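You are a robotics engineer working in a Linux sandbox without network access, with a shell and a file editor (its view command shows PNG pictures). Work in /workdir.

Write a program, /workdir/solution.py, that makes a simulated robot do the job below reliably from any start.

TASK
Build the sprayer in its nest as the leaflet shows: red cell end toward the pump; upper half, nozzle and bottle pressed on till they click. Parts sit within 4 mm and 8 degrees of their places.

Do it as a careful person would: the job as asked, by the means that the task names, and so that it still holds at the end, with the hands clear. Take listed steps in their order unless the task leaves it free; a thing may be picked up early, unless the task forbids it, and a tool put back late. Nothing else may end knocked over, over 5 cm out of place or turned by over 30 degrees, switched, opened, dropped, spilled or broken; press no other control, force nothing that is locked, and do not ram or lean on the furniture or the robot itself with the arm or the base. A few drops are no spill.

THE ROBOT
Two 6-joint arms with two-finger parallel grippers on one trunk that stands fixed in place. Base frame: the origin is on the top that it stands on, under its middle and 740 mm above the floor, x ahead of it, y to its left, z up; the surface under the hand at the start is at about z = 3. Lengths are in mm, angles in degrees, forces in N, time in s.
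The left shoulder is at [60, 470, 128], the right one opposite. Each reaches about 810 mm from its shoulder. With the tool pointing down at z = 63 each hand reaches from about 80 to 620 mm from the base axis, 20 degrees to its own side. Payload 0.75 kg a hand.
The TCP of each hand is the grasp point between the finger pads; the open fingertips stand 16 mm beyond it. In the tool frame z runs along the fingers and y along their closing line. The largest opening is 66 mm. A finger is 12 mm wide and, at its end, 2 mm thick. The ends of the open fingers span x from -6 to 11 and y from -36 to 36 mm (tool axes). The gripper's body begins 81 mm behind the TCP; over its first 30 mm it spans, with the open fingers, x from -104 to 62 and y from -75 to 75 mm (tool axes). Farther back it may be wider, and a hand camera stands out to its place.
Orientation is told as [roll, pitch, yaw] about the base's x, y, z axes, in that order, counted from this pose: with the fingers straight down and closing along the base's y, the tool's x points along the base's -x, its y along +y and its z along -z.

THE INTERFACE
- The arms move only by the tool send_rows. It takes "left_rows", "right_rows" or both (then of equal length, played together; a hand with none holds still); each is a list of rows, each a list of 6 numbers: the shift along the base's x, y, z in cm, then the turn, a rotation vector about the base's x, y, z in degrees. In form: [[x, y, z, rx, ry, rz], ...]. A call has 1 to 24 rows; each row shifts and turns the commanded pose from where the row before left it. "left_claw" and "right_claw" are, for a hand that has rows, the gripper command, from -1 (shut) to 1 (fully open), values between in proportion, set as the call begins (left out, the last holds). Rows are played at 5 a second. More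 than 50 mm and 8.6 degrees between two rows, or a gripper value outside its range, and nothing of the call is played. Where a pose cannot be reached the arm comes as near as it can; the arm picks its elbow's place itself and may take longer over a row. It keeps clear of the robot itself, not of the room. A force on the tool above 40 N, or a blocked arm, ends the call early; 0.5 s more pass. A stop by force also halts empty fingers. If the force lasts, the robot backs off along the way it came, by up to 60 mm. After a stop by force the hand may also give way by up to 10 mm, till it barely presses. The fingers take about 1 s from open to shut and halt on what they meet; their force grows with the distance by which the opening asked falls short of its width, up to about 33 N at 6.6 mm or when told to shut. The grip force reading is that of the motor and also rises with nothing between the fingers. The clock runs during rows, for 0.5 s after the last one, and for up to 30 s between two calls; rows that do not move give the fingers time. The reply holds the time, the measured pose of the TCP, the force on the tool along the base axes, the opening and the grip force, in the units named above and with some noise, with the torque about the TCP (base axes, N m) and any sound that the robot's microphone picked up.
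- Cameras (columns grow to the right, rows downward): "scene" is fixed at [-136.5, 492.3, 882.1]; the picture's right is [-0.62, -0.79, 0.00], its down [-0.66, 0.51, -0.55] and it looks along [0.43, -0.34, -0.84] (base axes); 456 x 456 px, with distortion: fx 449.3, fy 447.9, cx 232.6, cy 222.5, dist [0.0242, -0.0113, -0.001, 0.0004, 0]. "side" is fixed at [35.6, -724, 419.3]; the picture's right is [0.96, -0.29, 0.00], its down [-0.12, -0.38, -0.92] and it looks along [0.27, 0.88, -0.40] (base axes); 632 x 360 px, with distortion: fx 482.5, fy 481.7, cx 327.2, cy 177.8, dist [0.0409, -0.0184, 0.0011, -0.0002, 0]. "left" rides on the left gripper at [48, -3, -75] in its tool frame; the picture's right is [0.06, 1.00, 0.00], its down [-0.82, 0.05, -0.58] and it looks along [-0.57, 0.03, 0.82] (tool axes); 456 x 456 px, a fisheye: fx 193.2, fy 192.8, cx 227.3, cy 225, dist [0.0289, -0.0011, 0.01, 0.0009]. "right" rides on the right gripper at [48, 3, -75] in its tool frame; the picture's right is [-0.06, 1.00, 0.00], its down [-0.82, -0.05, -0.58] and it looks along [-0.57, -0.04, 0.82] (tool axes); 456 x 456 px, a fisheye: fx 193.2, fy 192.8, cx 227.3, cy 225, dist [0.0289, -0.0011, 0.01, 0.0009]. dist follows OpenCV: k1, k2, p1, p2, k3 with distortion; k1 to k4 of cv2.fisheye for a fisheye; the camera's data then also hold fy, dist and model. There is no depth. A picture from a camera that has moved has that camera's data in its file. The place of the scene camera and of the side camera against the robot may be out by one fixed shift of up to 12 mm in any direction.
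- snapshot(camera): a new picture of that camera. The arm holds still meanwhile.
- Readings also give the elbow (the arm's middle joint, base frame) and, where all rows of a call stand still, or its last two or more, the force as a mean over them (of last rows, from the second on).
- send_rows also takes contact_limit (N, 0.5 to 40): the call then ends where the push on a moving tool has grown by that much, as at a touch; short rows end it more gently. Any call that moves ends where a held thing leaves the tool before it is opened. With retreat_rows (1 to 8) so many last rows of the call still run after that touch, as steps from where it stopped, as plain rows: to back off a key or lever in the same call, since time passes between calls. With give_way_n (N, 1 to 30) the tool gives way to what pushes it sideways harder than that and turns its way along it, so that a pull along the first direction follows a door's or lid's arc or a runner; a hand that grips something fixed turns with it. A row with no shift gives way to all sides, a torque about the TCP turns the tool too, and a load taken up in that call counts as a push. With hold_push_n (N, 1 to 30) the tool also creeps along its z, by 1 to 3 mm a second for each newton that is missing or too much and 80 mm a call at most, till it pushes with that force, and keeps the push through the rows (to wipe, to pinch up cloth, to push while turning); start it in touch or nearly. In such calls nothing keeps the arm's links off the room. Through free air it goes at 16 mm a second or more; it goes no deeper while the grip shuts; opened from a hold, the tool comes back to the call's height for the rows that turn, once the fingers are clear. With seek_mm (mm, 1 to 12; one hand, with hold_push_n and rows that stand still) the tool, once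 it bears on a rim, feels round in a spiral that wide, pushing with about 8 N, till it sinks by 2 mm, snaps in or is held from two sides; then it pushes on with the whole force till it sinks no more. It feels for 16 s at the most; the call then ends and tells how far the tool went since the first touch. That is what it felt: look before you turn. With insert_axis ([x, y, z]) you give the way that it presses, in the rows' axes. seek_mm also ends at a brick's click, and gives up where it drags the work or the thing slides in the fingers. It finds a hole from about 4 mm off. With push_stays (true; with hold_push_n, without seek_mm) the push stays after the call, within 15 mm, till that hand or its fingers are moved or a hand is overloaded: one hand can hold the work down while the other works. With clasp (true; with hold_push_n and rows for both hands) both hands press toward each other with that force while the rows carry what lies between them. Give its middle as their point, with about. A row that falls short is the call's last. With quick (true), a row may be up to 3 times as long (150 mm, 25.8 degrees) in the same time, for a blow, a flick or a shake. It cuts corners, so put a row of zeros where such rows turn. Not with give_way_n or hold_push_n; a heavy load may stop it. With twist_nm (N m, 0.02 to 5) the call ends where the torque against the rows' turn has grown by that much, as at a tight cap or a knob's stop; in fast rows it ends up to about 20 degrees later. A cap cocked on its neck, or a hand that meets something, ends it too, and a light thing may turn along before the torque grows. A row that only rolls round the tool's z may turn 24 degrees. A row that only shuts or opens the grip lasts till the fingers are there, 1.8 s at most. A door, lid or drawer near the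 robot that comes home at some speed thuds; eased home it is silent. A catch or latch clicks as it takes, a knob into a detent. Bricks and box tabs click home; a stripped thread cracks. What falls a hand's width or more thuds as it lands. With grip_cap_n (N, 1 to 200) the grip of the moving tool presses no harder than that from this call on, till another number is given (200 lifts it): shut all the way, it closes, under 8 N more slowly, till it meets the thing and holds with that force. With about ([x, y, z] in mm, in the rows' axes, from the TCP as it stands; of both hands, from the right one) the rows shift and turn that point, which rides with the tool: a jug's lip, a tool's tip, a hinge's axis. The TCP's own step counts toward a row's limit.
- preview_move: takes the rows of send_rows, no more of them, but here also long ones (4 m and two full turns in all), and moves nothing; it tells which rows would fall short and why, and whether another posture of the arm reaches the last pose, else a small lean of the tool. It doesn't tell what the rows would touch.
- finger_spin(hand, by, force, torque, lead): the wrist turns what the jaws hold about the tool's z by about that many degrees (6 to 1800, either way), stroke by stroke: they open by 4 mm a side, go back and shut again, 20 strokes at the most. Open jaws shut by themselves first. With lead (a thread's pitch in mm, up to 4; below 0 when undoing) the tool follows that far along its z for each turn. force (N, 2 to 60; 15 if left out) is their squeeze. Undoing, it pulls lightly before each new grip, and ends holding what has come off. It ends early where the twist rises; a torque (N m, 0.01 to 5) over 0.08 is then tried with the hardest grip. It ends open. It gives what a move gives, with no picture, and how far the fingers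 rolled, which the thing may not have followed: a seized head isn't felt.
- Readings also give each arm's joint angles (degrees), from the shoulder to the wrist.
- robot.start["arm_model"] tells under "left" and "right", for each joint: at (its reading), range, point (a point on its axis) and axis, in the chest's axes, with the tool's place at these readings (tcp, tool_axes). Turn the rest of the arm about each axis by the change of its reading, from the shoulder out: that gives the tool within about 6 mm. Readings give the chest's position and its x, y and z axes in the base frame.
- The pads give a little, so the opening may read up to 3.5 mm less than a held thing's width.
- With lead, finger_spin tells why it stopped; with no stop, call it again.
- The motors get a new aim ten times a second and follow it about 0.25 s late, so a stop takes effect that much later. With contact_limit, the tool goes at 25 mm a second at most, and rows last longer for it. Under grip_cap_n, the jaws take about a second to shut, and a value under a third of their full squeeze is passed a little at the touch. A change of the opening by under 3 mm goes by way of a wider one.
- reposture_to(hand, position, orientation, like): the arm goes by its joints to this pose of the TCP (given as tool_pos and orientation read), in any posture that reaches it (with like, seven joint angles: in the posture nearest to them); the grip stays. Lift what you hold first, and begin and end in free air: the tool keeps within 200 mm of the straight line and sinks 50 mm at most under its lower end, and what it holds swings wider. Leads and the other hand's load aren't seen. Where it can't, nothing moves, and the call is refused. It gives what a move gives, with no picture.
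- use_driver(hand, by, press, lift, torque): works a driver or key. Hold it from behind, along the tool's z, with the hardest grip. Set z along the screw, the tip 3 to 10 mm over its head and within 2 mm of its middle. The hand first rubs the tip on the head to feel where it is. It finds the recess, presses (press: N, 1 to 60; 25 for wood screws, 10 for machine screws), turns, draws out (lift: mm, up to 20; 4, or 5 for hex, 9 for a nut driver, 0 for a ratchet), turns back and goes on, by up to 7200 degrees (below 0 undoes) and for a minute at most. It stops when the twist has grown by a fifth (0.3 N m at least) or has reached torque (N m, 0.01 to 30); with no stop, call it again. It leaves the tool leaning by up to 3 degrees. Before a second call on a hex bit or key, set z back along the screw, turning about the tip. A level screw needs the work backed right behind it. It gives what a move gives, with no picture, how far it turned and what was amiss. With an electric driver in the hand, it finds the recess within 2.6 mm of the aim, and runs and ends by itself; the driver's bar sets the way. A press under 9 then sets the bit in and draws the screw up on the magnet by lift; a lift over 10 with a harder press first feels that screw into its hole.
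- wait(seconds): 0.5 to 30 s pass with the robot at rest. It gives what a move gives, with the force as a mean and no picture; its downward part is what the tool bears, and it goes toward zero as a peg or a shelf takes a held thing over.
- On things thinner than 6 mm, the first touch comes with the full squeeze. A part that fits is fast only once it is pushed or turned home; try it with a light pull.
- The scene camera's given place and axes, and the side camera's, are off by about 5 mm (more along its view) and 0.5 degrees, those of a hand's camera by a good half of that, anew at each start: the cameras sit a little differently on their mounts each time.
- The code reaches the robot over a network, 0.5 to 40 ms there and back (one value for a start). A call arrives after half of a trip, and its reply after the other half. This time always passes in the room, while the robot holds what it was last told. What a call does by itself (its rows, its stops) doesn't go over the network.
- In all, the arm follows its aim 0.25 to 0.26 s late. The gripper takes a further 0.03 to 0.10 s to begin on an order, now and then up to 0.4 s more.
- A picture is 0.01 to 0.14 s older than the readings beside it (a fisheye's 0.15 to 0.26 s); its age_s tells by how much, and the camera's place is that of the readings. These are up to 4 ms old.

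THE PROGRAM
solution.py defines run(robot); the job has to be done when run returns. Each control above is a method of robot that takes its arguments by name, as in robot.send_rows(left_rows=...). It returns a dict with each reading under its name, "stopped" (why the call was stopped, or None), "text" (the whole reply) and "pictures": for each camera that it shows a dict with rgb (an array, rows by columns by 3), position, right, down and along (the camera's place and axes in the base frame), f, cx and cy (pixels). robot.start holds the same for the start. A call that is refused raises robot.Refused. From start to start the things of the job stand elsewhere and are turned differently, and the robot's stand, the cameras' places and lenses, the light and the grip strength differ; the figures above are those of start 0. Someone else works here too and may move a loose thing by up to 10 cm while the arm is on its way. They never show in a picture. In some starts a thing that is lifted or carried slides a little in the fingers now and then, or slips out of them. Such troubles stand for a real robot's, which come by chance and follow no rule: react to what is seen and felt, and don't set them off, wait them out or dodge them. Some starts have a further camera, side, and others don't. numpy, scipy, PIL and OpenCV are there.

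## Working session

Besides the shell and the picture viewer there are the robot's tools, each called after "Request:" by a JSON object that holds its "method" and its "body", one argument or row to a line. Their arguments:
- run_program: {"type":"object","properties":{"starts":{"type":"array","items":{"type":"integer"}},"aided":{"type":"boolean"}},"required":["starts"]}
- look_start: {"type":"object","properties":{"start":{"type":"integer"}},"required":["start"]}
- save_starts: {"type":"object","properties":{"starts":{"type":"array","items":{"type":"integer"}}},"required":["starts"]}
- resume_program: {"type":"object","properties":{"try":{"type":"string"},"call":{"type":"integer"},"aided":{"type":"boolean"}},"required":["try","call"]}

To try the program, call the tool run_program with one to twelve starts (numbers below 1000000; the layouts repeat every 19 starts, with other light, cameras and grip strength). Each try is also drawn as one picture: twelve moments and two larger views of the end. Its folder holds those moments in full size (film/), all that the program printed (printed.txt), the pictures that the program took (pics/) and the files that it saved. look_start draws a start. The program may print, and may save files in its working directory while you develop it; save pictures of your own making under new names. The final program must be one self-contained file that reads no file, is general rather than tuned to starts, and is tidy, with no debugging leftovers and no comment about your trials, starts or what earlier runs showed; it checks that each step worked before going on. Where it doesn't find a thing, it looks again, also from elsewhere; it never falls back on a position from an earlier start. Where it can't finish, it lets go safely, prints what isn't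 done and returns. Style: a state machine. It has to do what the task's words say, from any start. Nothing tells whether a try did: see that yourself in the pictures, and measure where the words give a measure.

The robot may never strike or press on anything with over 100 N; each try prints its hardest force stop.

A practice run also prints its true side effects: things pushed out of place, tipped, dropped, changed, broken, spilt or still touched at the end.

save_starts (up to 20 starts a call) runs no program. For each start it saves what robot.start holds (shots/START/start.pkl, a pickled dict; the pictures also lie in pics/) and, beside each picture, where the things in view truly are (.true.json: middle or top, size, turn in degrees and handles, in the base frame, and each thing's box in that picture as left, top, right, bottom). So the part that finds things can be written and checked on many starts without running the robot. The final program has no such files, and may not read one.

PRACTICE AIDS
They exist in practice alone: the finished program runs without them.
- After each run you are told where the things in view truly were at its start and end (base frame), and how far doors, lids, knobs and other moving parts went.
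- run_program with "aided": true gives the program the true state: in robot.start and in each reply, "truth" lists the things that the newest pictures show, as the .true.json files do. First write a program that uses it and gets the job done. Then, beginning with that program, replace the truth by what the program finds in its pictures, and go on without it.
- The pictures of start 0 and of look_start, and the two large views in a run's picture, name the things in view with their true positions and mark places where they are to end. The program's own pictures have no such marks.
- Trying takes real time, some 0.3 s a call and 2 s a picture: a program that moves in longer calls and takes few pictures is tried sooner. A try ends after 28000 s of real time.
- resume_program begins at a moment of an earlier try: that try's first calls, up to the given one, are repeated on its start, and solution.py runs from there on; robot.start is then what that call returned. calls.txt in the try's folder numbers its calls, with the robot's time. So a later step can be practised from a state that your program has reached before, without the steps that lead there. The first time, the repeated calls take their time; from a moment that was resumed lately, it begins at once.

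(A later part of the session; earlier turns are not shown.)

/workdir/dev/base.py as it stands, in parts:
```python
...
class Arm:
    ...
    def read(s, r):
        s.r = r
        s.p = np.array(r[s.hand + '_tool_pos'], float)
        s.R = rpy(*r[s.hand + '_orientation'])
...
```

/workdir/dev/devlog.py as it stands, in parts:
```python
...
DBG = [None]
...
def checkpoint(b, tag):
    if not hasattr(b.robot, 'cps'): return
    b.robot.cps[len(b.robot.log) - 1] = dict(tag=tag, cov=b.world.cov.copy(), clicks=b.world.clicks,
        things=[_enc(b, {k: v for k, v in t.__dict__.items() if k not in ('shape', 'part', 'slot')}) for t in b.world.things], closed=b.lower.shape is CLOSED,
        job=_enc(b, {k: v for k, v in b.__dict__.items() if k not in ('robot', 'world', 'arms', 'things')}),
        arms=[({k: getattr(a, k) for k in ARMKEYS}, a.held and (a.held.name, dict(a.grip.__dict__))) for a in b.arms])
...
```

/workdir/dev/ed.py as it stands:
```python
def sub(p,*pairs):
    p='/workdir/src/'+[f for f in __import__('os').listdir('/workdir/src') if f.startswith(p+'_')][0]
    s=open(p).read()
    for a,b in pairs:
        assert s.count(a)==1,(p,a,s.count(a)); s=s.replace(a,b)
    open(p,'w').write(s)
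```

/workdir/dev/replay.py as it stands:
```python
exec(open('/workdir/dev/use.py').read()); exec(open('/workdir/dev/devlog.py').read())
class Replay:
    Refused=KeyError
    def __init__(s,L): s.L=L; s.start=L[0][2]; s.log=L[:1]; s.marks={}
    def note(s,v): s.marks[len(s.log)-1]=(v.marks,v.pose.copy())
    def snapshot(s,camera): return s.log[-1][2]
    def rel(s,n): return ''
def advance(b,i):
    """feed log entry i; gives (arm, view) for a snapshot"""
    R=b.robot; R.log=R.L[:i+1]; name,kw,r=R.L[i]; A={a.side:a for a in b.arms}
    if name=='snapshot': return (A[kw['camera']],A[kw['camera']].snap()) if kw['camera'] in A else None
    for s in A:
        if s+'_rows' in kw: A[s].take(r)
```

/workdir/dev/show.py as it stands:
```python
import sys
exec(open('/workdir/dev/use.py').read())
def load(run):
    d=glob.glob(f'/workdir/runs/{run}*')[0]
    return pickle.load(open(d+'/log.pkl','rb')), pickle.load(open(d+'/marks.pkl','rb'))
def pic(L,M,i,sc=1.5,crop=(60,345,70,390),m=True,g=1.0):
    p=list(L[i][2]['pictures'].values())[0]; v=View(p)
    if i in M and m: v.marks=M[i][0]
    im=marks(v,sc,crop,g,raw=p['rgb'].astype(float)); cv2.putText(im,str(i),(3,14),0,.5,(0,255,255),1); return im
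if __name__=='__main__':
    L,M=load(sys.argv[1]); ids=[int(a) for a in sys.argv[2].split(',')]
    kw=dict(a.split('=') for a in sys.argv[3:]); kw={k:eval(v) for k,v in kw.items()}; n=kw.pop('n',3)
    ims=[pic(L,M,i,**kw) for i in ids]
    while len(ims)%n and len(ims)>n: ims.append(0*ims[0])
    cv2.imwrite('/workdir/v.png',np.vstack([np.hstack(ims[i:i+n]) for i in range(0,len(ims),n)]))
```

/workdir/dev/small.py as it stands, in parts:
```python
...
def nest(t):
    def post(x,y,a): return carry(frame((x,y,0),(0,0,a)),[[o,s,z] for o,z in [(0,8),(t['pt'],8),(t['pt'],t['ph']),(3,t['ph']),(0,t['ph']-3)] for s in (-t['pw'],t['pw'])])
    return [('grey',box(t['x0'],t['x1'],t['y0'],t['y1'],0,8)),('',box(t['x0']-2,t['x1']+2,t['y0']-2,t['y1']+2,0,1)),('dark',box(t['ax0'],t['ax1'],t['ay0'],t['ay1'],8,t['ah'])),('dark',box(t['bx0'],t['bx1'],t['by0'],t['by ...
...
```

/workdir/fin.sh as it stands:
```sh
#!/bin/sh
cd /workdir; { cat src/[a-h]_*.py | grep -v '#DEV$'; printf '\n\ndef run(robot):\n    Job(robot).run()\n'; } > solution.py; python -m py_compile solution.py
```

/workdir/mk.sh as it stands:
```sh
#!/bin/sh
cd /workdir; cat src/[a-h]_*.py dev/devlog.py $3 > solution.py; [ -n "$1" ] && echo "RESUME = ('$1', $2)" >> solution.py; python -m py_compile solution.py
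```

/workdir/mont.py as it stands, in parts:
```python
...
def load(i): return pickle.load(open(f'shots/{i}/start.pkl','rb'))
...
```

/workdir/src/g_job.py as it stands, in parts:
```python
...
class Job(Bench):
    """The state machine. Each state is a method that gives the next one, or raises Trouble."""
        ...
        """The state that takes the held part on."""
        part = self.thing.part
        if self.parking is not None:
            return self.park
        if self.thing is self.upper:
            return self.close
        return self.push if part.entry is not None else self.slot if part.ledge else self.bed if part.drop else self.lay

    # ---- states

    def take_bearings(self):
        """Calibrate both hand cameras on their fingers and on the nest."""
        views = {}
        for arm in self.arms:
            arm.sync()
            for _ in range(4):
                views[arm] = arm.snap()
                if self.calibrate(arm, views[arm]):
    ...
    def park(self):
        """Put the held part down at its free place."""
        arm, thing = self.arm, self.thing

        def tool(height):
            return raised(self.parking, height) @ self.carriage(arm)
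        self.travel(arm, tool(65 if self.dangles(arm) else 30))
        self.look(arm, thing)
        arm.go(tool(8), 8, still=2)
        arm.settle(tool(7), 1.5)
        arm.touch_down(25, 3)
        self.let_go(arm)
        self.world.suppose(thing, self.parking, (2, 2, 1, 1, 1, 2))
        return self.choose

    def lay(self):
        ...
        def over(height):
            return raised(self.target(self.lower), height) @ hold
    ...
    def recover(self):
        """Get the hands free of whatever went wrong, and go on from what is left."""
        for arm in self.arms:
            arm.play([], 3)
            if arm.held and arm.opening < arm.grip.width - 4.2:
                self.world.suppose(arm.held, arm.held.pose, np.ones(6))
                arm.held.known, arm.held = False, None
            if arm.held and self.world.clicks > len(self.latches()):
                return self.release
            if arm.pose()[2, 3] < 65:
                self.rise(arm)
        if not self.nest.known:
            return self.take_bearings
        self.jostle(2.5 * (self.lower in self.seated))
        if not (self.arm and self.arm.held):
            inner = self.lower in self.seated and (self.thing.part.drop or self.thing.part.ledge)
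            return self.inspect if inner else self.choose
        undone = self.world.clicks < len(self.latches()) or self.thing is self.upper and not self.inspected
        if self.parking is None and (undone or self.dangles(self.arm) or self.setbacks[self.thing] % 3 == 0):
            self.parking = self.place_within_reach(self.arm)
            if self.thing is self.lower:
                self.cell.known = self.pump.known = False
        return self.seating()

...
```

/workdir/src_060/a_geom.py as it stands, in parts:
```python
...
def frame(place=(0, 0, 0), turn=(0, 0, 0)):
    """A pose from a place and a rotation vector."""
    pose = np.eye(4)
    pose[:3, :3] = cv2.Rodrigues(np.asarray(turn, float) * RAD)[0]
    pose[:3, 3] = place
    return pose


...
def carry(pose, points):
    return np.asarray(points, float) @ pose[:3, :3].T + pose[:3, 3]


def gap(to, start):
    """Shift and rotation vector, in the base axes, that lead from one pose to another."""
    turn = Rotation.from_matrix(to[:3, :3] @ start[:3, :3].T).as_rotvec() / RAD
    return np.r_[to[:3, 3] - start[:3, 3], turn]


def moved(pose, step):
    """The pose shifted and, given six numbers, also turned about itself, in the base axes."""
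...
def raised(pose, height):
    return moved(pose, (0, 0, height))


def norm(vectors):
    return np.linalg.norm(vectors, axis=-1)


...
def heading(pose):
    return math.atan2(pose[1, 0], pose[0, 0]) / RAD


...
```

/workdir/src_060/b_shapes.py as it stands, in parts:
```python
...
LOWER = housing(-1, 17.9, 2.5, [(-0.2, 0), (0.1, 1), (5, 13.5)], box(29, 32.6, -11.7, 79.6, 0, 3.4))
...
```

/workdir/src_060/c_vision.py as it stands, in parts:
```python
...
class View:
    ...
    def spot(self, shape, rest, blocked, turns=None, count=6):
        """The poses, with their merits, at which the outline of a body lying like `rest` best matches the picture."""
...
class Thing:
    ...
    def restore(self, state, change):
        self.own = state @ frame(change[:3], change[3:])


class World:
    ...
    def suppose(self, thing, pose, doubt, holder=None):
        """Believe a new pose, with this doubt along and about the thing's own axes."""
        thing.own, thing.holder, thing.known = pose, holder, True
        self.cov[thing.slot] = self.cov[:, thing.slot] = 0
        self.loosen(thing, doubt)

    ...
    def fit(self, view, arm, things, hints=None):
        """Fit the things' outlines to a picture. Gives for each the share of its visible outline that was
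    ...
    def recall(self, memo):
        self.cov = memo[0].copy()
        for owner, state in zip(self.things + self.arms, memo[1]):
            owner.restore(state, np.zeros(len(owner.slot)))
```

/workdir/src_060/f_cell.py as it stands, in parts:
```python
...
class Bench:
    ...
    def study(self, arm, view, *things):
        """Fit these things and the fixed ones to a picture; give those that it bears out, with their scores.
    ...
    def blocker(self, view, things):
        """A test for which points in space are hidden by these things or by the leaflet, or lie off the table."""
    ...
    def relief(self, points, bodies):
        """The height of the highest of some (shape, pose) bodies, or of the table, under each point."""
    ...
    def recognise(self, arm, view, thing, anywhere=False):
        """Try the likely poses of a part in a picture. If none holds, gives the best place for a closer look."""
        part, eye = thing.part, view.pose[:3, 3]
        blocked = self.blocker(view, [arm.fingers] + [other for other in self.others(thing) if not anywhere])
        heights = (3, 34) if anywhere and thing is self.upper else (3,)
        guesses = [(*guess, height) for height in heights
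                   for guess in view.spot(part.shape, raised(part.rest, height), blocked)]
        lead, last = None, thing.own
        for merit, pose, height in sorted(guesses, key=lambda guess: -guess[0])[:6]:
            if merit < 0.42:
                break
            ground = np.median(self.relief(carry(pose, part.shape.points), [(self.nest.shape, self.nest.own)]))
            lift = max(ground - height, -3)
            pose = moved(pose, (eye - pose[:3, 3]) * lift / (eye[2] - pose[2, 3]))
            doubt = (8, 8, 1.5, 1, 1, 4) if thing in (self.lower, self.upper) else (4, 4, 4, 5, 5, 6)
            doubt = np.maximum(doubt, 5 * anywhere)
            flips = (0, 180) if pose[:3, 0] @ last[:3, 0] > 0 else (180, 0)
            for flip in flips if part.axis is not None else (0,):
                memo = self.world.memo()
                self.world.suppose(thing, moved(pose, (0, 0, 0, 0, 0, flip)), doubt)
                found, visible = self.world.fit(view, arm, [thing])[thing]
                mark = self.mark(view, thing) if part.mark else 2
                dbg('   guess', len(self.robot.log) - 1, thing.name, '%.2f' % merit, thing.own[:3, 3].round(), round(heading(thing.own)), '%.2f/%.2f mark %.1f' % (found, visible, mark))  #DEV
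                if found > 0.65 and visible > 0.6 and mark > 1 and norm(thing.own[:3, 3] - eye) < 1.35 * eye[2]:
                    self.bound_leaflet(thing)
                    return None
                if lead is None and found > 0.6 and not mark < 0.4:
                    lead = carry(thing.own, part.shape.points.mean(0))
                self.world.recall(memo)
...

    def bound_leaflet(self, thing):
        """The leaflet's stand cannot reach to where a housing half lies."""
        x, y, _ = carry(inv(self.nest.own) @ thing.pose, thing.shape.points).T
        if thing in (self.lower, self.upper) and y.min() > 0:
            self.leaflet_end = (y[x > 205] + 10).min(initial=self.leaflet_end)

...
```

```bash
cd /workdir && sed -n 262,400p runs/064_start210/dbg.txt | cut -c1-140 | grep -v settle; cat dev/multi.py
```

```text
STATE fetch switch panel call 255
   plan switch panel 4.7 right [ 0  0 11] 7 lean 45 roll 0.0
   look 257 r nest 0.94/0.26 switch panel 0.86/1.00
   widened switch panel 0 [0.45 1.  ] [0.6 1. ]
   look 259 r nest 0.95/0.27 switch panel 0.60/1.00
   gripped switch panel 5.0 [ 0.5 -1.   0.5 -0.1  0.   0.1]
   look 265 r nest 0.94/0.24 switch panel 0.75/0.72
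STATE slot switch panel call 265
   look 267 r nest 0.63/0.13 lower half 0.80/0.34 switch panel 0.91/0.72
   look 270 r nest 0.70/0.12 lower half 0.84/0.28 switch panel 0.83/0.72
   touch 10.8 F -2.8 7.22 lag 1.3
   look 285 r nest 0.65/0.12 lower half 0.81/0.28 switch panel 0.90/0.79
   touch 3.1 F 1.6 6.67 lag 1.8
   look 295 r nest 0.72/0.10 lower half 0.61/0.28 switch panel 0.95/0.60
   felt 2.58 -5.08
   offset switch panel [-0.5  0.1  1.4 -0.  -0.5  0.3] T [343, 76, 30] 2 90 [13, 47]
   widened lower half 0 [0.44 0.27] [0.73 0.29]
   look 298 r nest 0.33/0.10 lower half 0.73/0.29 switch panel 0.81/0.74
   touch 4.8 F -2.6 6.79 lag 1.5
   look 308 r nest 0.48/0.10 lower half 0.71/0.24 switch panel 0.91/0.63
   felt 2.88 -0.3
   offset switch panel [-0.2  2.8  1.6  0.2  0.4 -0. ] T [343, 80, 30] 1 90 [13, 47]
   widened lower half 0 [0.19 0.28] [0.68 0.29]
   look 311 r nest 0.63/0.11 lower half 0.68/0.29 switch panel 0.89/0.79
   touch 2.9 F -3.4 6.4 lag 1.7
   look 321 r nest 0.65/0.10 lower half 0.72/0.23 switch panel 0.91/0.65
   felt 2.92 -0.06
   offset switch panel [ 1.1  1.8  1.1  0.4 -0.8  0.4] T [343, 79, 30] 1 91 [13, 47]
   widened lower half 0 [0.34 0.28] [0.74 0.26]
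   look 324 r nest 0.26/0.11 lower half 0.74/0.26 switch panel 0.85/0.74
   touch 3.8 F -3.2 8.28 lag 1.8
   look 335 r nest 0.48/0.10 lower half 0.79/0.22 switch panel 0.98/0.60
   felt 3.05 -0.13
   offset switch panel [ 1.7  2.9  0.8  0.2  0.3 -0. ] T [342, 81, 30] 1 91 [13, 48]
   widened lower half 0 [0.31 0.26] [0.68 0.26]
   look 338 r nest 0.37/0.10 lower half 0.68/0.26 switch panel 0.75/0.79
   touch 7.1 F -2.1 7.57 lag 1.3
   look 357 r nest 0.30/0.10 lower half 0.65/0.27 switch panel 0.98/0.60
   felt 0.87 2.19
   offset switch panel [ 2.4 -2.3 -1.2 -0.5  3.  -0.6] T [341, 76, 28] 1 90 [10, 47]
SETBACK the switch panel does not go down into its groove
STATE recover switch panel call 357
STATE slot switch panel call 361
   look 363 r nest 0.38/0.12 lower half 0.65/0.32 switch panel 0.92/0.79
   look 366 r nest 0.41/0.12 lower half 0.69/0.29 switch panel 0.89/0.74
   touch 13.4 F 1.2 6.24 lag 1.5
   widened switch panel 0 [0.74 0.72] [0.96 0.7 ]
   look 381 r nest 0.22/0.11 lower half 0.68/0.26 switch panel 0.96/0.70
   touch 6.4 F -4.0 6.88 lag 1.6
   widened switch panel 0 [0.55 0.47] [0.93 0.58]
   look 400 r nest 0.58/0.11 lower half 0.09/0.15 switch panel 0.93/0.58
   felt -2.52 0.02
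   offset switch panel [-2.7  2.  -4.3 -0.2 -0.3  0.9] T [336, 83, 25] 2 90 [8, 42]
   widened lower half 0 [0.19 0.3 ] [0.62 0.31]
   look 403 r nest 0.58/0.11 lower half 0.62/0.31 switch panel 0.85/0.72
   touch 5.1 F 0.5 6.5 lag 1.4
   look 412 r nest 0.50/0.10 lower half 0.69/0.21 switch panel 0.93/0.60
   felt 2.9 -5.42
   offset switch panel [3.7 2.2 0.5 0.9 0.5 0.2] T [342, 79, 30] 2 91 [12, 48]
   look 415 r nest 0.47/0.11 lower half 0.38/0.24 switch panel 0.90/0.79
   touch 9.3 F 2.2 10.18 lag 1.6
   widened switch panel 0 [0.75 0.79] [0.92 0.75]
   look 435 r nest 0.77/0.12 lower half 0.39/0.17 switch panel 0.92/0.75
   felt -1.3 4.21
   offset switch panel [-4.5  4.5 -3.4 -0.2 -4.   0.1] T [333, 80, 26] 1 91 [9, 43]
   look 438 r nest 0.27/0.10 lower half 0.18/0.25 switch panel 0.94/0.70
   touch 10.5 F 3.4 12.22 lag 1.7
   look 459 r nest 0.93/0.12 lower half 0.35/0.16 switch panel 0.71/0.73
   felt -2.44 1.14
   offset switch panel [-2.2  4.3 -4.3 -1.1 -4.2  0.5] T [336, 80, 25] 1 90 [8, 42]
   look 462 r nest 0.60/0.10 lower half 0.16/0.23 switch panel 0.98/0.65
   touch 2.5 F 3.4 8.57 lag 1.6
   look 478 r nest 0.72/0.10 lower half 0.16/0.22 switch panel 0.33/0.66
   felt 4.27 -6.71
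   offset switch panel [ 0.4  1.1  3.1  0.2 -2.2  0.1] T [338, 78, 32] -3 94 [15, 49]
SETBACK the switch panel does not go down into its groove
STATE recover switch panel call 478
STATE slot switch panel call 482
   look 484 r nest 0.88/0.11 lower half 0.11/0.27 switch panel 0.79/0.77
   look 487 r nest 0.80/0.12 lower half 0.07/0.27 switch panel 0.96/0.75
   touch 12.6 F 0.8 8.26 lag 1.7
   look 501 r nest 0.92/0.12 lower half 0.08/0.28 switch panel 0.84/0.73
   touch 11.0 F -3.0 6.28 lag 1.5
   look 518 r nest 0.84/0.09 lower half 0.17/0.18 switch panel 0.93/0.64
   felt -2.86 0.36
   offset switch panel [ 1.2  1.  -3.  -0.4 -0.5  0.2] T [340, 78, 25] 2 90 [8, 42]
   look 521 r nest 0.81/0.11 lower half 0.07/0.25 switch panel 0.90/0.77
   touch 9.2 F 1.3 8.14 lag 1.7
   look 536 r nest 0.60/0.10 lower half 0.11/0.18 switch panel 0.98/0.64
   felt -2.51 -0.34
   offset switch panel [ 0.5  0.7 -2.7 -0.7  0.1  0.1] T [339, 77, 25] 2 90 [7, 42]
STATE release switch panel call 536
STATE check switch panel call 540
   look 541 r nest 0.85/0.15 lower half 0.27/0.49 switch panel 0.97/0.89
   offset switch panel [-0.7  0.6 -1.4 -0.5  0.4  0.5] T [339, 77, 25] 2 90 [8, 42]
STATE inspect switch panel call 541
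   look 543 r nest 0.66/0.41 lower half 0.38/0.79
   look 545 r nest 0.85/0.44 lower half 0.41/0.68
   look 549 l nest 0.72/0.60 lower half 0.30/0.74
SETBACK the lower half has left its seat
STATE recover lower half call 549
STATE choose lower half call 551
STATE find lower half call 551
   look 555 r nest 0.64/0.62
   guess 555 lower half 0.75 [347. -31.  28.] 0 0.32/0.90 mark 2.7
   guess 555 lower half 0.49 [353. -45.  28.] 174 0.14/0.97 mark 2.5
   guess 555 lower half 0.47 [345.  30.  28.] 2 0.29/0.85 mark 3.1
   guess 555 lower half 0.44 [226. -50.  28.] -173 0.16/0.84 mark 0.9
   guess 555 lower half 0.43 [387.  62.  28.] 99 0.18/0.72 mark 1.7
   guess 555 lower half 0.78 [350. -31.  24.] 0 0.57/0.89 mark 2.8
   guess 555 lower half 0.50 [348.  -9.  28.] 178 0.20/0.83 mark 2.3
   guess 555 lower half 0.47 [345.  29.  29.] 2 0.30/0.86 mark 2.9
   guess 555 lower half 0.45 [226. -53.  26.] -170 0.14/0.71 mark 0.7
   look 557 r nest 0.71/0.62
   guess 557 lower half 0.71 [347. -29.  28.] 1 0.39/0.87 mark 2.6
   guess 557 lower half 0.45 [344.  34.  28.] 8 0.19/0.87 mark 3.7
   guess 557 lower half 0.45 [355. -40.  28.] 176 0.06/0.95 mark 2.1
   look 559 r nest 0.80/0.33
   guess 559 lower half 0.59 [349. -33.  29.] 0 0.53/0.69 mark 2.8
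   guess 559 lower half 0.46 [401.  13.  28.] 93 0.31/0.85 mark 2.9
   guess 559 lower half 0.45 [ 310. -137.   29.] -88 0.32/0.60 mark 0.8
   guess 559 lower half 0.44 [343.  44.  28.] 8 0.24/0.65 mark 3.4
import sys
__name__='x'; exec(open('/workdir/dev/show.py').read())
kw=dict(a.split('=') for a in sys.argv[2:]); kw={k:eval(v) for k,v in kw.items()}; n=kw.pop('n',3); ims=[]
for spec in sys.argv[1].split(';'):
    run,ids=spec.split(':'); L,M=load(run)
    ims+=[pic(L,M,int(i),**kw) for i in ids.split(',')]
while len(ims)%n and len(ims)>n: ims.append(0*ims[0])
cv2.imwrite('/workdir/v.png',np.vstack([np.hstack(ims[i:i+n]) for i in range(0,len(ims),n)]))
```

```bash
cd /workdir && cat > dev/tilt_try.py <<'EOF'
exec(open('/workdir/dev/replay.py').read())
import glob
d='/workdir/runs/064_start210'
L=pickle.load(open(d+'/log.pkl','rb')); C=pickle.load(open(d+'/cps.pkl','rb'))
R=Replay(L); b=Job(R); restore(b,C[551]); DBG[0]=False
t=b.lower
for i in range(552,677):
    av=advance(b,i)
    if not av: continue
    arm,view=av; b.study(arm,view)
    eye=view.pose[:3,3]
    g=view.spot(LOWER,raised(t.part.rest,3),b.blocker(view,[arm.fingers]))
    out=[]
    for merit,pose in g[:3]:
        ground=np.median(b.relief(carry(pose,LOWER.points),[(b.nest.shape,b.nest.own)])); lift=max(ground-3,-3)
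        pose=moved(pose,(eye-pose[:3,3])*lift/(eye[2]-pose[2,3]))
        if norm(pose[:2,3]-[345,-30])>25 or abs(heading(pose))>20: continue
        for name,tilt,dz,doubt in (('flat',(0,0),0,(8,8,5,5,5,5)),('wide',(0,0),0,(10,10,10,10,10,6)),('x+',(9,0),8,(8,8,6,5,5,5)),('x-',(-9,0),8,(8,8,6,5,5,5)),('y+',(0,9),8,(8,8,6,5,5,5)),('y-',(0,-9),8,(8,8,6,5,5,5))):
            memo=b.world.memo()
            mid=carry(pose,LOWER.points.mean(0))
            p=moved(pose,(eye-mid)*dz/(eye[2]-mid[2])); p=p@frame(LOWER.points.mean(0),(*tilt,0))@frame(-LOWER.points.mean(0))
            b.world.suppose(t,p,np.array(doubt))
            f,v=b.world.fit(view,arm,[t])[t]
            f2,v=b.world.fit(view,arm,[t])[t]
            out.append('%s %.2f>%.2f'%(name,f,f2)+(str(gap(t.own,frame((343,-20,27.5))).round().astype(int)) if f2>0.65 else ''))
            b.world.recall(memo); t.known=False
        print(i,'%.2f vis %.2f'%(merit,v),*out)
T=[x for x in L[560][2].get('truth',[]) if 'lower' in x['name']]; print(T)
EOF
python dev/tilt_try.py
```

```text
555 0.78 vis 0.89 flat 0.64>0.62 wide 0.60>0.60 x+ 0.40>0.38 x- 0.42>0.43 y+ 0.86>0.85[  5 -13   4   0  10  -1] y- 0.44>0.51
557 0.76 vis 0.86 flat 0.60>0.63 wide 0.60>0.63 x+ 0.45>0.42 x- 0.44>0.42 y+ 0.83>0.82[  5 -13   3   0  10  -1] y- 0.44>0.43
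561 0.63 vis 0.72 flat 0.46>0.52 wide 0.60>0.63 x+ 0.46>0.48 x- 0.37>0.41 y+ 0.61>0.58 y- 0.36>0.42
564 0.59 vis 0.56 flat 0.60>0.55 wide 0.50>0.48 x+ 0.42>0.42 x- 0.27>0.31 y+ 0.57>0.53 y- 0.32>0.35
567 0.47 vis 0.51 flat 0.71>0.73[  7 -14  -2  -2   5  -2] wide 0.74>0.74[  6 -16   2  -2   9  -2] x+ 0.38>0.50 x- 0.61>0.65[  4 -20   6  -8   4  -4] y+ 0.76>0.80[  6 -16   4   0   9  -1] y- 0.34>0.38
573 0.56 vis 0.54 flat 0.36>0.40 wide 0.32>0.41 x+ 0.29>0.36 x- 0.33>0.40 y+ 0.72>0.77[  1 -19   4   0  10  -2] y- 0.21>0.20
576 0.48 vis 0.44 flat 0.53>0.55 wide 0.60>0.60 x+ 0.41>0.46 x- 0.41>0.44 y+ 0.70>0.69[ 4 -5  4  1  8  0] y- 0.36>0.29
596 0.55 vis 0.44 flat 0.39>0.39 wide 0.43>0.43 x+ 0.25>0.28 x- 0.51>0.51 y+ 0.68>0.69[  4 -12   0   2  10  -1] y- 0.28>0.25
613 0.64 vis 0.75 flat 0.50>0.48 wide 0.54>0.53 x+ 0.51>0.50 x- 0.51>0.49 y+ 0.87>0.87[  6 -12   3   0  10  -1] y- 0.55>0.53
615 0.64 vis 0.73 flat 0.48>0.48 wide 0.60>0.56 x+ 0.54>0.53 x- 0.53>0.50 y+ 0.89>0.88[  6 -12   3   0  10   0] y- 0.54>0.51
619 0.50 vis 0.47 flat 0.47>0.51 wide 0.55>0.58 x+ 0.39>0.39 x- 0.29>0.29 y+ 0.71>0.70[  1 -16   2   2  11  -1] y- 0.30>0.28
626 0.73 vis 0.90 flat 0.47>0.55 wide 0.53>0.55 x+ 0.47>0.44 x- 0.48>0.49 y+ 0.78>0.77[  5 -16   5   0  10  -1] y- 0.22>0.18
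640 0.44 vis 0.50 flat 0.43>0.39 wide 0.77>0.76[  7 -18  -5   0   4  -1] x+ 0.43>0.41 x- 0.38>0.56 y+ 0.62>0.62 y- 0.36>0.27
660 0.52 vis 0.42 flat 0.65>0.69[ 12 -14  -1   1   7  -1] wide 0.66>0.61 x+ 0.66>0.73[  5 -12   8   6   4   0] x- 0.30>0.36 y+ 0.82>0.80[  4 -12   5   1   9   0] y- 0.33>0.40
664 0.61 vis 0.73 flat 0.58>0.59 wide 0.67>0.71[  6 -12  -1   1   6   0] x+ 0.43>0.52 x- 0.48>0.48 y+ 0.95>0.94[  6 -12   3   0  10   0] y- 0.57>0.60
[{'name': 'lower housing half', 'centre': [283.0, -31.0, 30.0], 'size': [200.0, 181.0, 20.0], 'yaw': -90.0, 'tilt': 10, 'foot_top_z': [4.0, 56.0]}]
```

```bash
cd /workdir && python - <<'EOF'
exec(open('dev/ed.py').read())
sub('f',("""            flips = (0, 180) if pose[:3, 0] @ last[:3, 0] > 0 else (180, 0)
            for flip in flips if part.axis is not None else (0,):
                memo = self.world.memo()
                self.world.suppose(thing, moved(pose, (0, 0, 0, 0, 0, flip)), doubt)
""","""            poses = [pose] + [moved(pose, (0, 0, 0, 0, 0, 180))] * (part.axis is not None)
            poses.sort(key=lambda option: -option[:3, 0] @ last[:3, 0])
            for pose in poses + (self.tipped(thing, pose, eye) if half and anywhere and merit > 0.55 else []):
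                memo = self.world.memo()
                self.world.suppose(thing, pose, doubt)
"""),
("""        part, eye = thing.part, view.pose[:3, 3]
        blocked""","""        part, eye, half = thing.part, view.pose[:3, 3], thing in (self.lower, self.upper)
        blocked"""),
("""            doubt = (8, 8, 1.5, 1, 1, 4) if thing in (self.lower, self.upper) else (4, 4, 4, 5, 5, 6)
            doubt = np.maximum(doubt, 5 * anywhere)
""","""            doubt = np.maximum((8, 8, 1.5, 1, 1, 4) if half else (4, 4, 4, 5, 5, 6), 5 * anywhere)
"""),
("""    def bound_leaflet(self, thing):""","""    def tipped(self, thing, pose, eye):
        \"\"\"Poses that look much like a level one, but with one side resting on something.\"\"\"
        middle = thing.shape.points.mean(0)
        sight = eye - carry(pose, middle)
        return [moved(pose, sight * 8 / sight[2]) @ frame(middle, tip) @ frame(-middle)
                for tip in ((0, 9, 0), (0, -9, 0), (9, 0, 0), (-9, 0, 0))]

    def bound_leaflet(self, thing):"""))
sub('g',("""    # ---- states
""","""    def afresh(self):
        \"\"\"The state that follows with empty hands. After trouble with an inner part, the housing is looked over.\"\"\"
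        inner = self.lower in self.seated and (self.thing.part.drop or self.thing.part.ledge)
        return self.inspect if inner and self.setbacks[self.thing] else self.choose

    # ---- states
"""),
("""            inner = self.lower in self.seated and (self.thing.part.drop or self.thing.part.ledge)
            return self.inspect if inner else self.choose
""","""            return self.afresh()
"""),
("""        self.world.suppose(thing, self.parking, (2, 2, 1, 1, 1, 2))
        return self.choose
""","""        self.world.suppose(thing, self.parking, (2, 2, 1, 1, 1, 2))
        return self.afresh()
"""))
EOF
./mk.sh '064_start210' 551
```

```text
(no output)
```

Request:
{"method": "resume_program", "body": {
  "try": "064_start210",
  "call": 551,
  "aided": true
}}

```text
start 210: the program crashed; ended at 1553 s after 688 calls; force stops 0; side effects: none; picture: runs/065_start210/film.png
truly, at the start (base frame, mm): lower housing half middle [142.0, 186.0, 8.0], turned -64.0 degrees; sprayer pump middle [96.0, -175.0, 12.0], turned 114.0 degrees; purple battery cell middle [303.0, -473.0, 7.0], turned -128.0 degrees; flanged bottle collar middle [230.0, -261.0, 20.0], turned -90.0 degrees; black-keyed switch panel middle [395.0, -225.0, 23.0], turned 0.0 degrees; muzzle plate middle [395.0, -301.0, 23.0], turned 0.0 degrees; upper housing half middle [470.0, 398.0, 10.0], turned 76.0 degrees; spray nozzle middle [334.0, -327.0, 15.0], turned 0.0 degrees; sprayer bottle middle [239.0, -322.0, 24.0], turned -90.0 degrees; sprayer leaflet middle [560.0, -91.0, 133.0], turned -92.0 degrees
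truly, at the end (base frame, mm): lower housing half middle [208.0, 243.0, 8.0], turned 180.0 degrees; sprayer pump middle [205.0, 184.0, 20.0], turned 180.0 degrees; purple battery cell middle [289.0, 284.0, 11.0], turned 178.0 degrees; flanged bottle collar middle [150.0, 211.0, 19.0], turned 180.0 degrees; black-keyed switch panel middle [344.0, 70.0, 12.0], turned -1.0 degrees; muzzle plate middle [109.0, 184.0, 20.0], turned -91.0 degrees; upper housing half middle [470.0, 398.0, 10.0], turned 76.0 degrees; spray nozzle middle [334.0, -327.0, 15.0], turned 0.0 degrees; sprayer bottle middle [239.0, -322.0, 24.0], turned -90.0 degrees; sprayer leaflet middle [560.0, -91.0, 133.0], turned -92.0 degrees
Setback: the lower half has swung in the fingers
Setback: the lower half has swung in the fingers
Setback: the lower half has swung in the fingers
Setback: the lower half does not go down into the nest
Setback: the lower half has swung in the fingers
Setback: the lower half has swung in the fingers
Setback: the lower half has swung in the fingers
Setback: the lower half does not lie in the fingers as it should
Setback: the lower half has swung in the fingers
Setback: the lower half does not lie in the fingers as it should
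Setback: the lower half does not go down into the nest
Not done: lower half, upper half, nozzle, bottle
Traceback (most recent call last):
  File "solution.py", line 2030, in run
    dbg('END calls', len(robot.log), 'real', round(time.time() - t0), 'cpu', round(time.process_time() - c0)); robot.save()
                                                                                                               ~~~~~~~~~~^^
  File "solution.py", line 1981, in save
    pickle.dump(s.log, open('log.pkl', 'wb')); pickle.dump(s.marks, open('marks.pkl', 'wb')); pickle.dump(s.cps, open('cps.pkl', 'wb'))
                                                                                              ~~~~~~~~~~~^^^^^^^^^^^^^^^^^^^^^^^^^^^^^^
_pickle.PicklingError: Can't pickle <class '<run_path>.Job'>: import of module '<run_path>' failed
```

```bash
cd /workdir; sed -i "s/if k not in ('robot', 'world', 'arms', 'things')/if k not in ('robot', 'world', 'arms', 'things', 'take_bearings')/" dev/devlog.py; grep -v "settle\|guess\|STATE choose\|STATE recover" runs/065_start210/dbg.txt | cut -c1-150 | head -90; tail -1 runs/065_start210/dbg.txt
```

```text
STATE find lower half call 551
   look 555 r nest 0.65/0.62
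   offset lower half [  0.4 -10.8   3.5   0.   10.1  -0.1] T [283, -31, 30] -90 10 [4, 56]
STATE fetch lower half call 555
   plan lower half 0.1 left [-66.   74.3  -6.5] 9 lean 10 roll 0.0
   look 558 l nest 0.95/0.37 lower half 0.80/0.65
   look 560 l nest 0.95/0.34 lower half 0.78/0.66
   gripped lower half 34.7 [-1.9 -0.  -1.7  0.1 -0.5  0. ]
   look 570 l nest 0.94/0.16 lower half 0.76/0.53
STATE lay lower half call 570
   look 572 l nest 0.91/0.19 lower half 0.53/0.56
   widened lower half 0 [0.29 0.51] [0.63 0.58]
   look 575 l nest 0.95/0.20 lower half 0.63/0.58
   widened lower half -6 [0.24 0.56] [0.69 0.52]
   look 579 l nest 0.95/0.24 lower half 0.69/0.52
SETBACK the lower half has swung in the fingers
STATE park lower half call 583
   widened lower half 0 [0.39 0.53] [0.71 0.52]
   look 585 l lower half 0.71/0.52
   touch 7.9 F 0.3 8.19 lag 0.9
STATE fetch lower half call 598
   plan lower half 0.1 left [-66.   74.3  -6.5] 9 lean 2 roll 0.0
   orient left 0.53 0.58 [289.82 -21.39]
   look 600 l nest 0.55/0.57 lower half 0.79/0.70
   orient left 0.25 0.5 [289.92 -21.49]
   look 602 l nest 0.46/0.45 lower half 0.77/0.66
   gripped lower half 34.7 [-0.4 -0.7 -0.3 -0.  -0.1 -0.1]
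   look 609 l nest 0.75/0.21 lower half 0.74/0.54
STATE lay lower half call 609
   look 611 l nest 0.88/0.21 lower half 0.58/0.53
   look 614 l nest 0.92/0.14 lower half 0.73/0.50
   look 616 l nest 1.00/0.09 lower half 0.71/0.51
   touch 2.6 F 2.1 12.82 lag 1.8
   widened lower half 0 [0.53 0.5 ] [0.8  0.49]
   look 627 l nest 0.71/0.08 lower half 0.80/0.49
   offset lower half [ 1.2 -0.1 12.1 -1.3 -3.9  0.3] T [286, -21, 25] -90 4 [7, 42]
   look 630 l nest 0.96/0.10 lower half 0.72/0.51
   look 633 l nest 0.88/0.12 lower half 0.74/0.51
   touch 2.7 F 3.8 11.67 lag 1.6
   widened lower half 0 [0.54 0.51] [0.77 0.53]
   look 643 l nest 0.88/0.11 lower half 0.77/0.53
   offset lower half [-0.8 -0.7 10.6 -0.3 -3.8 -0.3] T [284, -21, 24] -90 4 [7, 40]
   look 646 l nest 0.98/0.12 lower half 0.73/0.53
   look 648 l nest 0.89/0.15 lower half 0.74/0.52
   touch 2.3 F 2.3 9.51 lag 1.4
   look 656 l nest 0.90/0.15 lower half 0.66/0.50
   offset lower half [ 0.8 -0.3  9.7 -0.8 -2.7  0.1] T [284, -21, 24] -90 4 [7, 41]
   look 659 l nest 0.98/0.14 lower half 0.78/0.52
SETBACK the lower half has swung in the fingers
STATE park lower half call 663
   look 665 l lower half 0.74/0.56
   touch 8.6 F -0.6 5.81 lag 0.9
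STATE fetch lower half call 678
   plan lower half 0.1 left [-66.   74.3  -6.5] 9 lean 2 roll 0.0
   orient left 0.64 0.58 [289.85 -21.49]
   look 680 l nest 0.50/0.57 lower half 0.81/0.67
   orient left 0.68 0.44 [289.83 -21.47]
   look 682 l nest 0.50/0.46 lower half 0.77/0.65
   gripped lower half 34.6 [-0.3  0.5 -0.1  0.1  0.1 -0.2]
   look 689 l nest 0.68/0.18 lower half 0.73/0.51
STATE lay lower half call 689
   look 691 l nest 0.91/0.20 lower half 0.63/0.50
   look 694 l nest 0.92/0.16 lower half 0.73/0.48
   look 696 l nest 0.96/0.09 lower half 0.75/0.48
   touch 2.6 F -4.0 9.6 lag 1.6
   widened lower half 0 [0.54 0.5 ] [0.76 0.49]
   look 708 l nest 1.00/0.09 lower half 0.76/0.49
   offset lower half [ 0.3  0.2 11.7 -1.1 -4.   0.4] T [285, -21, 25] -90 4 [7, 42]
   look 711 l nest 0.98/0.12 lower half 0.77/0.50
   look 714 l nest 0.84/0.10 lower half 0.75/0.50
   touch 3.7 F 2.7 9.9 lag 1.6
   widened lower half 0 [0.19 0.5 ] [0.74 0.52]
   look 722 l nest 1.00/0.09 lower half 0.74/0.52
   offset lower half [-1.2  0.2 10.3 -0.1 -3.8 -0.2] T [283, -20, 23] -90 4 [7, 39]
   look 725 l nest 0.87/0.12 lower half 0.73/0.52
   look 728 l nest 0.90/0.14 lower half 0.72/0.52
   touch 3.0 F 6.0 11.54 lag 1.8
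   widened lower half 0 [0.58 0.52] [0.76 0.53]
   look 735 l nest 0.89/0.12 lower half 0.76/0.53
   offset lower half [ 1.4 -0.9 10.5 -0.3 -3.7 -0. ] T [286, -21, 24] -90 4 [8, 40]
   look 738 l nest 0.98/0.12 lower half 0.78/0.53
   look 741 l nest 0.90/0.16 lower half 0.74/0.53
   touch 1.6 F -3.6 6.72 lag 1.3
   widened lower half 0 [0.64 0.52] [0.79 0.53]
   look 753 l nest 0.89/0.15 lower half 0.79/0.53
SETBACK the lower half has swung in the fingers
STATE park lower half call 757
   look 759 l lower half 0.76/0.58
   touch 6.0 F 1.8 5.75 lag 0.8
STATE fetch lower half call 770
END calls 1240 real 992 cpu 140
```

View /workdir/runs/065_start210/film.png

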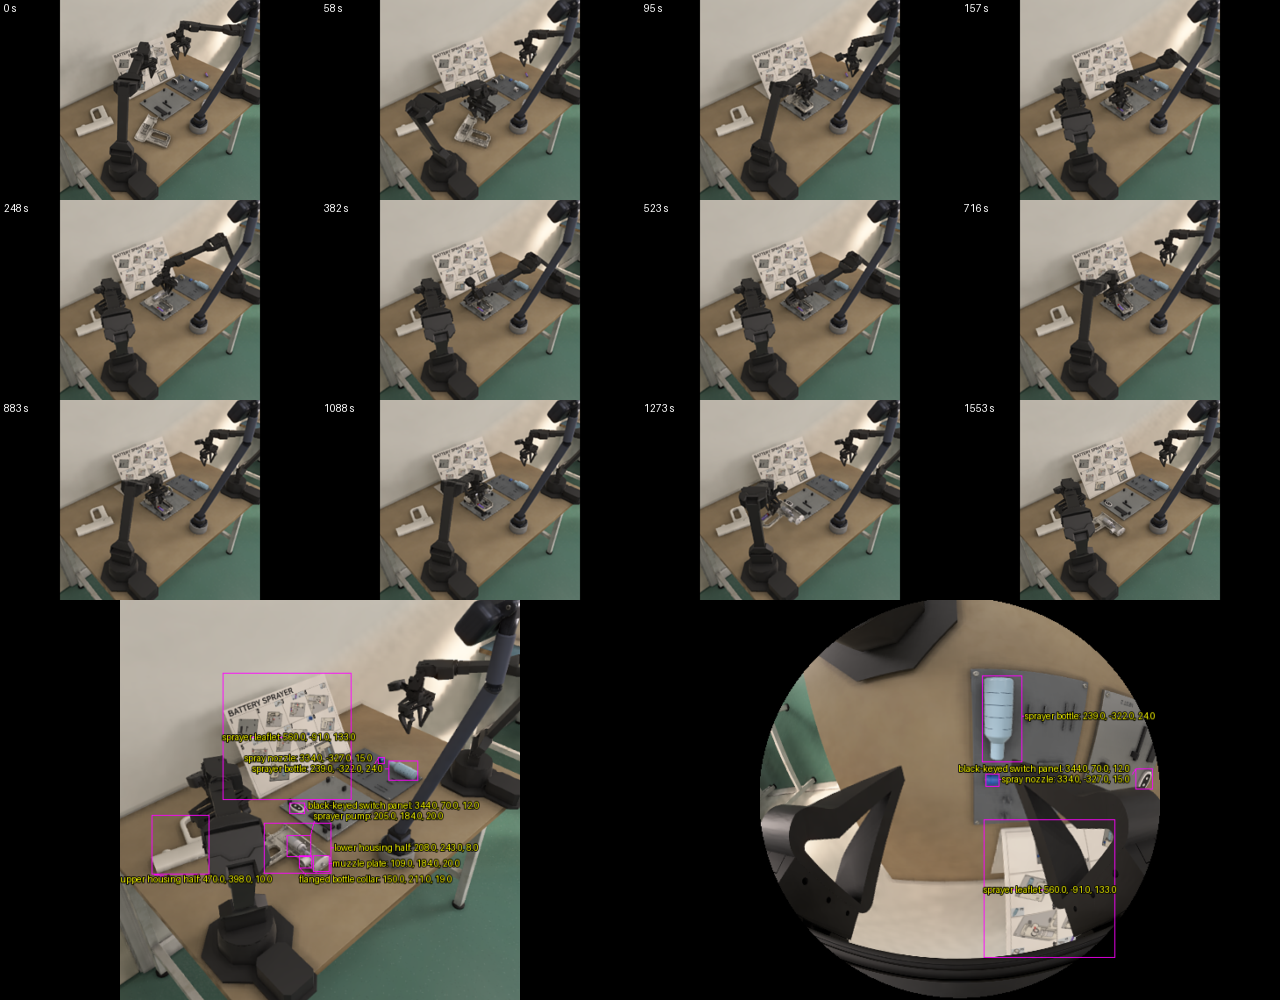

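```bash
cd /workdir && for d in runs/04[4-9]* runs/05* runs/06*; do f=$d/dbg.txt; [ -f $f ] && awk -v d=$(basename $d) '/^STATE/{s=$0} /^CUT/{print d, s, "|", substr($0,1,110)}' $f; done; grep -l "stopped" runs/060*/printed.txt | while read f; do echo $f; cat $f; done
```

```text
044_start30 STATE recover cell call 120 | CUT left stopped in row 3 (left hand): the held thing left the tool; the commanded pose is now the measured on
044_start31 STATE recover upper half call 334 | CUT left stopped in row 1 (left hand): the held thing left the tool; the commanded pose is now the measured on
044_start33 STATE lay lower half call 70 | CUT left stopped in row 2 (left hand): the held thing left the tool; the commanded pose is now the measured on
046_start41 STATE fetch bottle call 580 | CUT right None ["right hand out of reach, approached as far as the arm can: row 5 (row 5: the arm would meet t
046_start43 STATE park pump call 47 | CUT right stopped in row 7 (right hand): the held thing left the tool; the commanded pose is now the measured 
046_start43 STATE close upper half call 376 | CUT left stopped in row 3 (left hand): the held thing left the tool; the commanded pose is now the measured on
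048_start55 STATE park pump call 27 | CUT left stopped in row 24 (left hand): the held thing left the tool; the commanded pose is now the measured o
048_start55 STATE bed pump call 165 | CUT left stopped in row 8 (left hand): the held thing left the tool; the commanded pose is now the measured on
048_start60 STATE fetch bottle call 464 | CUT right None ["right hand out of reach, approached as far as the arm can: row 6 (row 6: the arm would meet t
048_start60 STATE fetch bottle call 477 | CUT right None ["right hand out of reach, approached as far as the arm can: row 1 (row 1: the arm would meet t
049_start55 STATE recover upper half call 510 | CUT left stopped in row 1 (left hand): the held thing left the tool; the commanded pose is now the measured on
049_start64 STATE park lower half call 199 | CUT left stopped in row 1 (left hand): the held thing left the tool; the commanded pose is now the measured on
049_start67 STATE fetch lower half call 60 | CUT left stopped in row 6 (left hand): the held thing left the tool; the commanded pose is now the measured on
050_start66 STATE recover upper half call 442 | CUT left stopped in row 1 (left hand): the held thing left the tool; the commanded pose is now the measured on
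051_start79 STATE fetch bottle call 401 | CUT right None ["right hand out of reach, approached as far as the arm can: row 7 (row 7: the arm would meet t
051_start79 STATE fetch bottle call 412 | CUT right None ["right hand out of reach, approached as far as the arm can: row 7 (row 7: the arm would meet t
051_start79 STATE fetch bottle call 421 | CUT right None ["right hand out of reach, approached as far as the arm can: row 6 (row 6: the arm would meet t
054_start90 STATE lay lower half call 96 | CUT left stopped in row 11 (left hand): the held thing left the tool; the commanded pose is now the measured o
054_start94 STATE fetch upper half call 321 | CUT left stopped in row 6 (left hand): the held thing left the tool; the commanded pose is now the measured on
055_start109 STATE bed pump call 199 | CUT left stopped in row 5 (left hand): the held thing left the tool; the commanded pose is now the measured on
055_start110 STATE fetch lower half call 34 | CUT left stopped in row 6 (left hand): the held thing left the tool; the commanded pose is now the measured on
055_start113 STATE fetch switch panel call 650 | CUT right stopped in row 4 (right hand): the force on the tool passed its limit at 50 N (the readings are from
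057_start123 STATE move_aside cell call 9 | CUT left stopped in row 2 (left hand): the force on the tool passed its limit at 46 N (the readings are from a
064_start209 STATE fetch pump call 189 | CUT left stopped in row 5 (left hand): the held thing left the tool; the commanded pose is now the measured on
runs/060_start202/printed.txt
Setback: the muzzle plate does not go down into its groove
Setback: the muzzle plate does not go down into its groove
Setback: the muzzle plate does not go down into its groove
Setback: the left arm was stopped: stopped in row 10 (left hand): the held thing left the tool; the commanded pose is now the measured one
The sprayer is built.
runs/060_start209/printed.txt
Setback: the pump is not where it was
Setback: the right arm was stopped: stopped in row 8 (right hand): the held thing left the tool; the commanded pose is now the measured one
The sprayer is built.
```

```bash
cd /workdir && ./fin.sh && python dev/lint.py; cp -r src src_066; ./mk.sh
```

```text
undefined set()
nodoc ['spin', 'inv', 'carry', 'raised', 'norm', 'unit', 'heading', 'box', 'end_plate', 'handle_grips', 'red_end', 'roughness', 'ribs', 'smooth_back', 'lying', 'rod_grips', 'run', 'pixels', 'pose', 'state', 'restore', 'enlist', 'add', 'loosen', 'memo', 'recall', 'error_map', 'state', 'restore', 'snap', 'go', 'look', 'others', 'home', 'send_home', 'mate', 'run', 'target', 'in_the_way', 'pick_up', 'shown', 'blocked', 'worst', 'shifted', 'over', 'sight', 'tool', 'height', 'over']
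```

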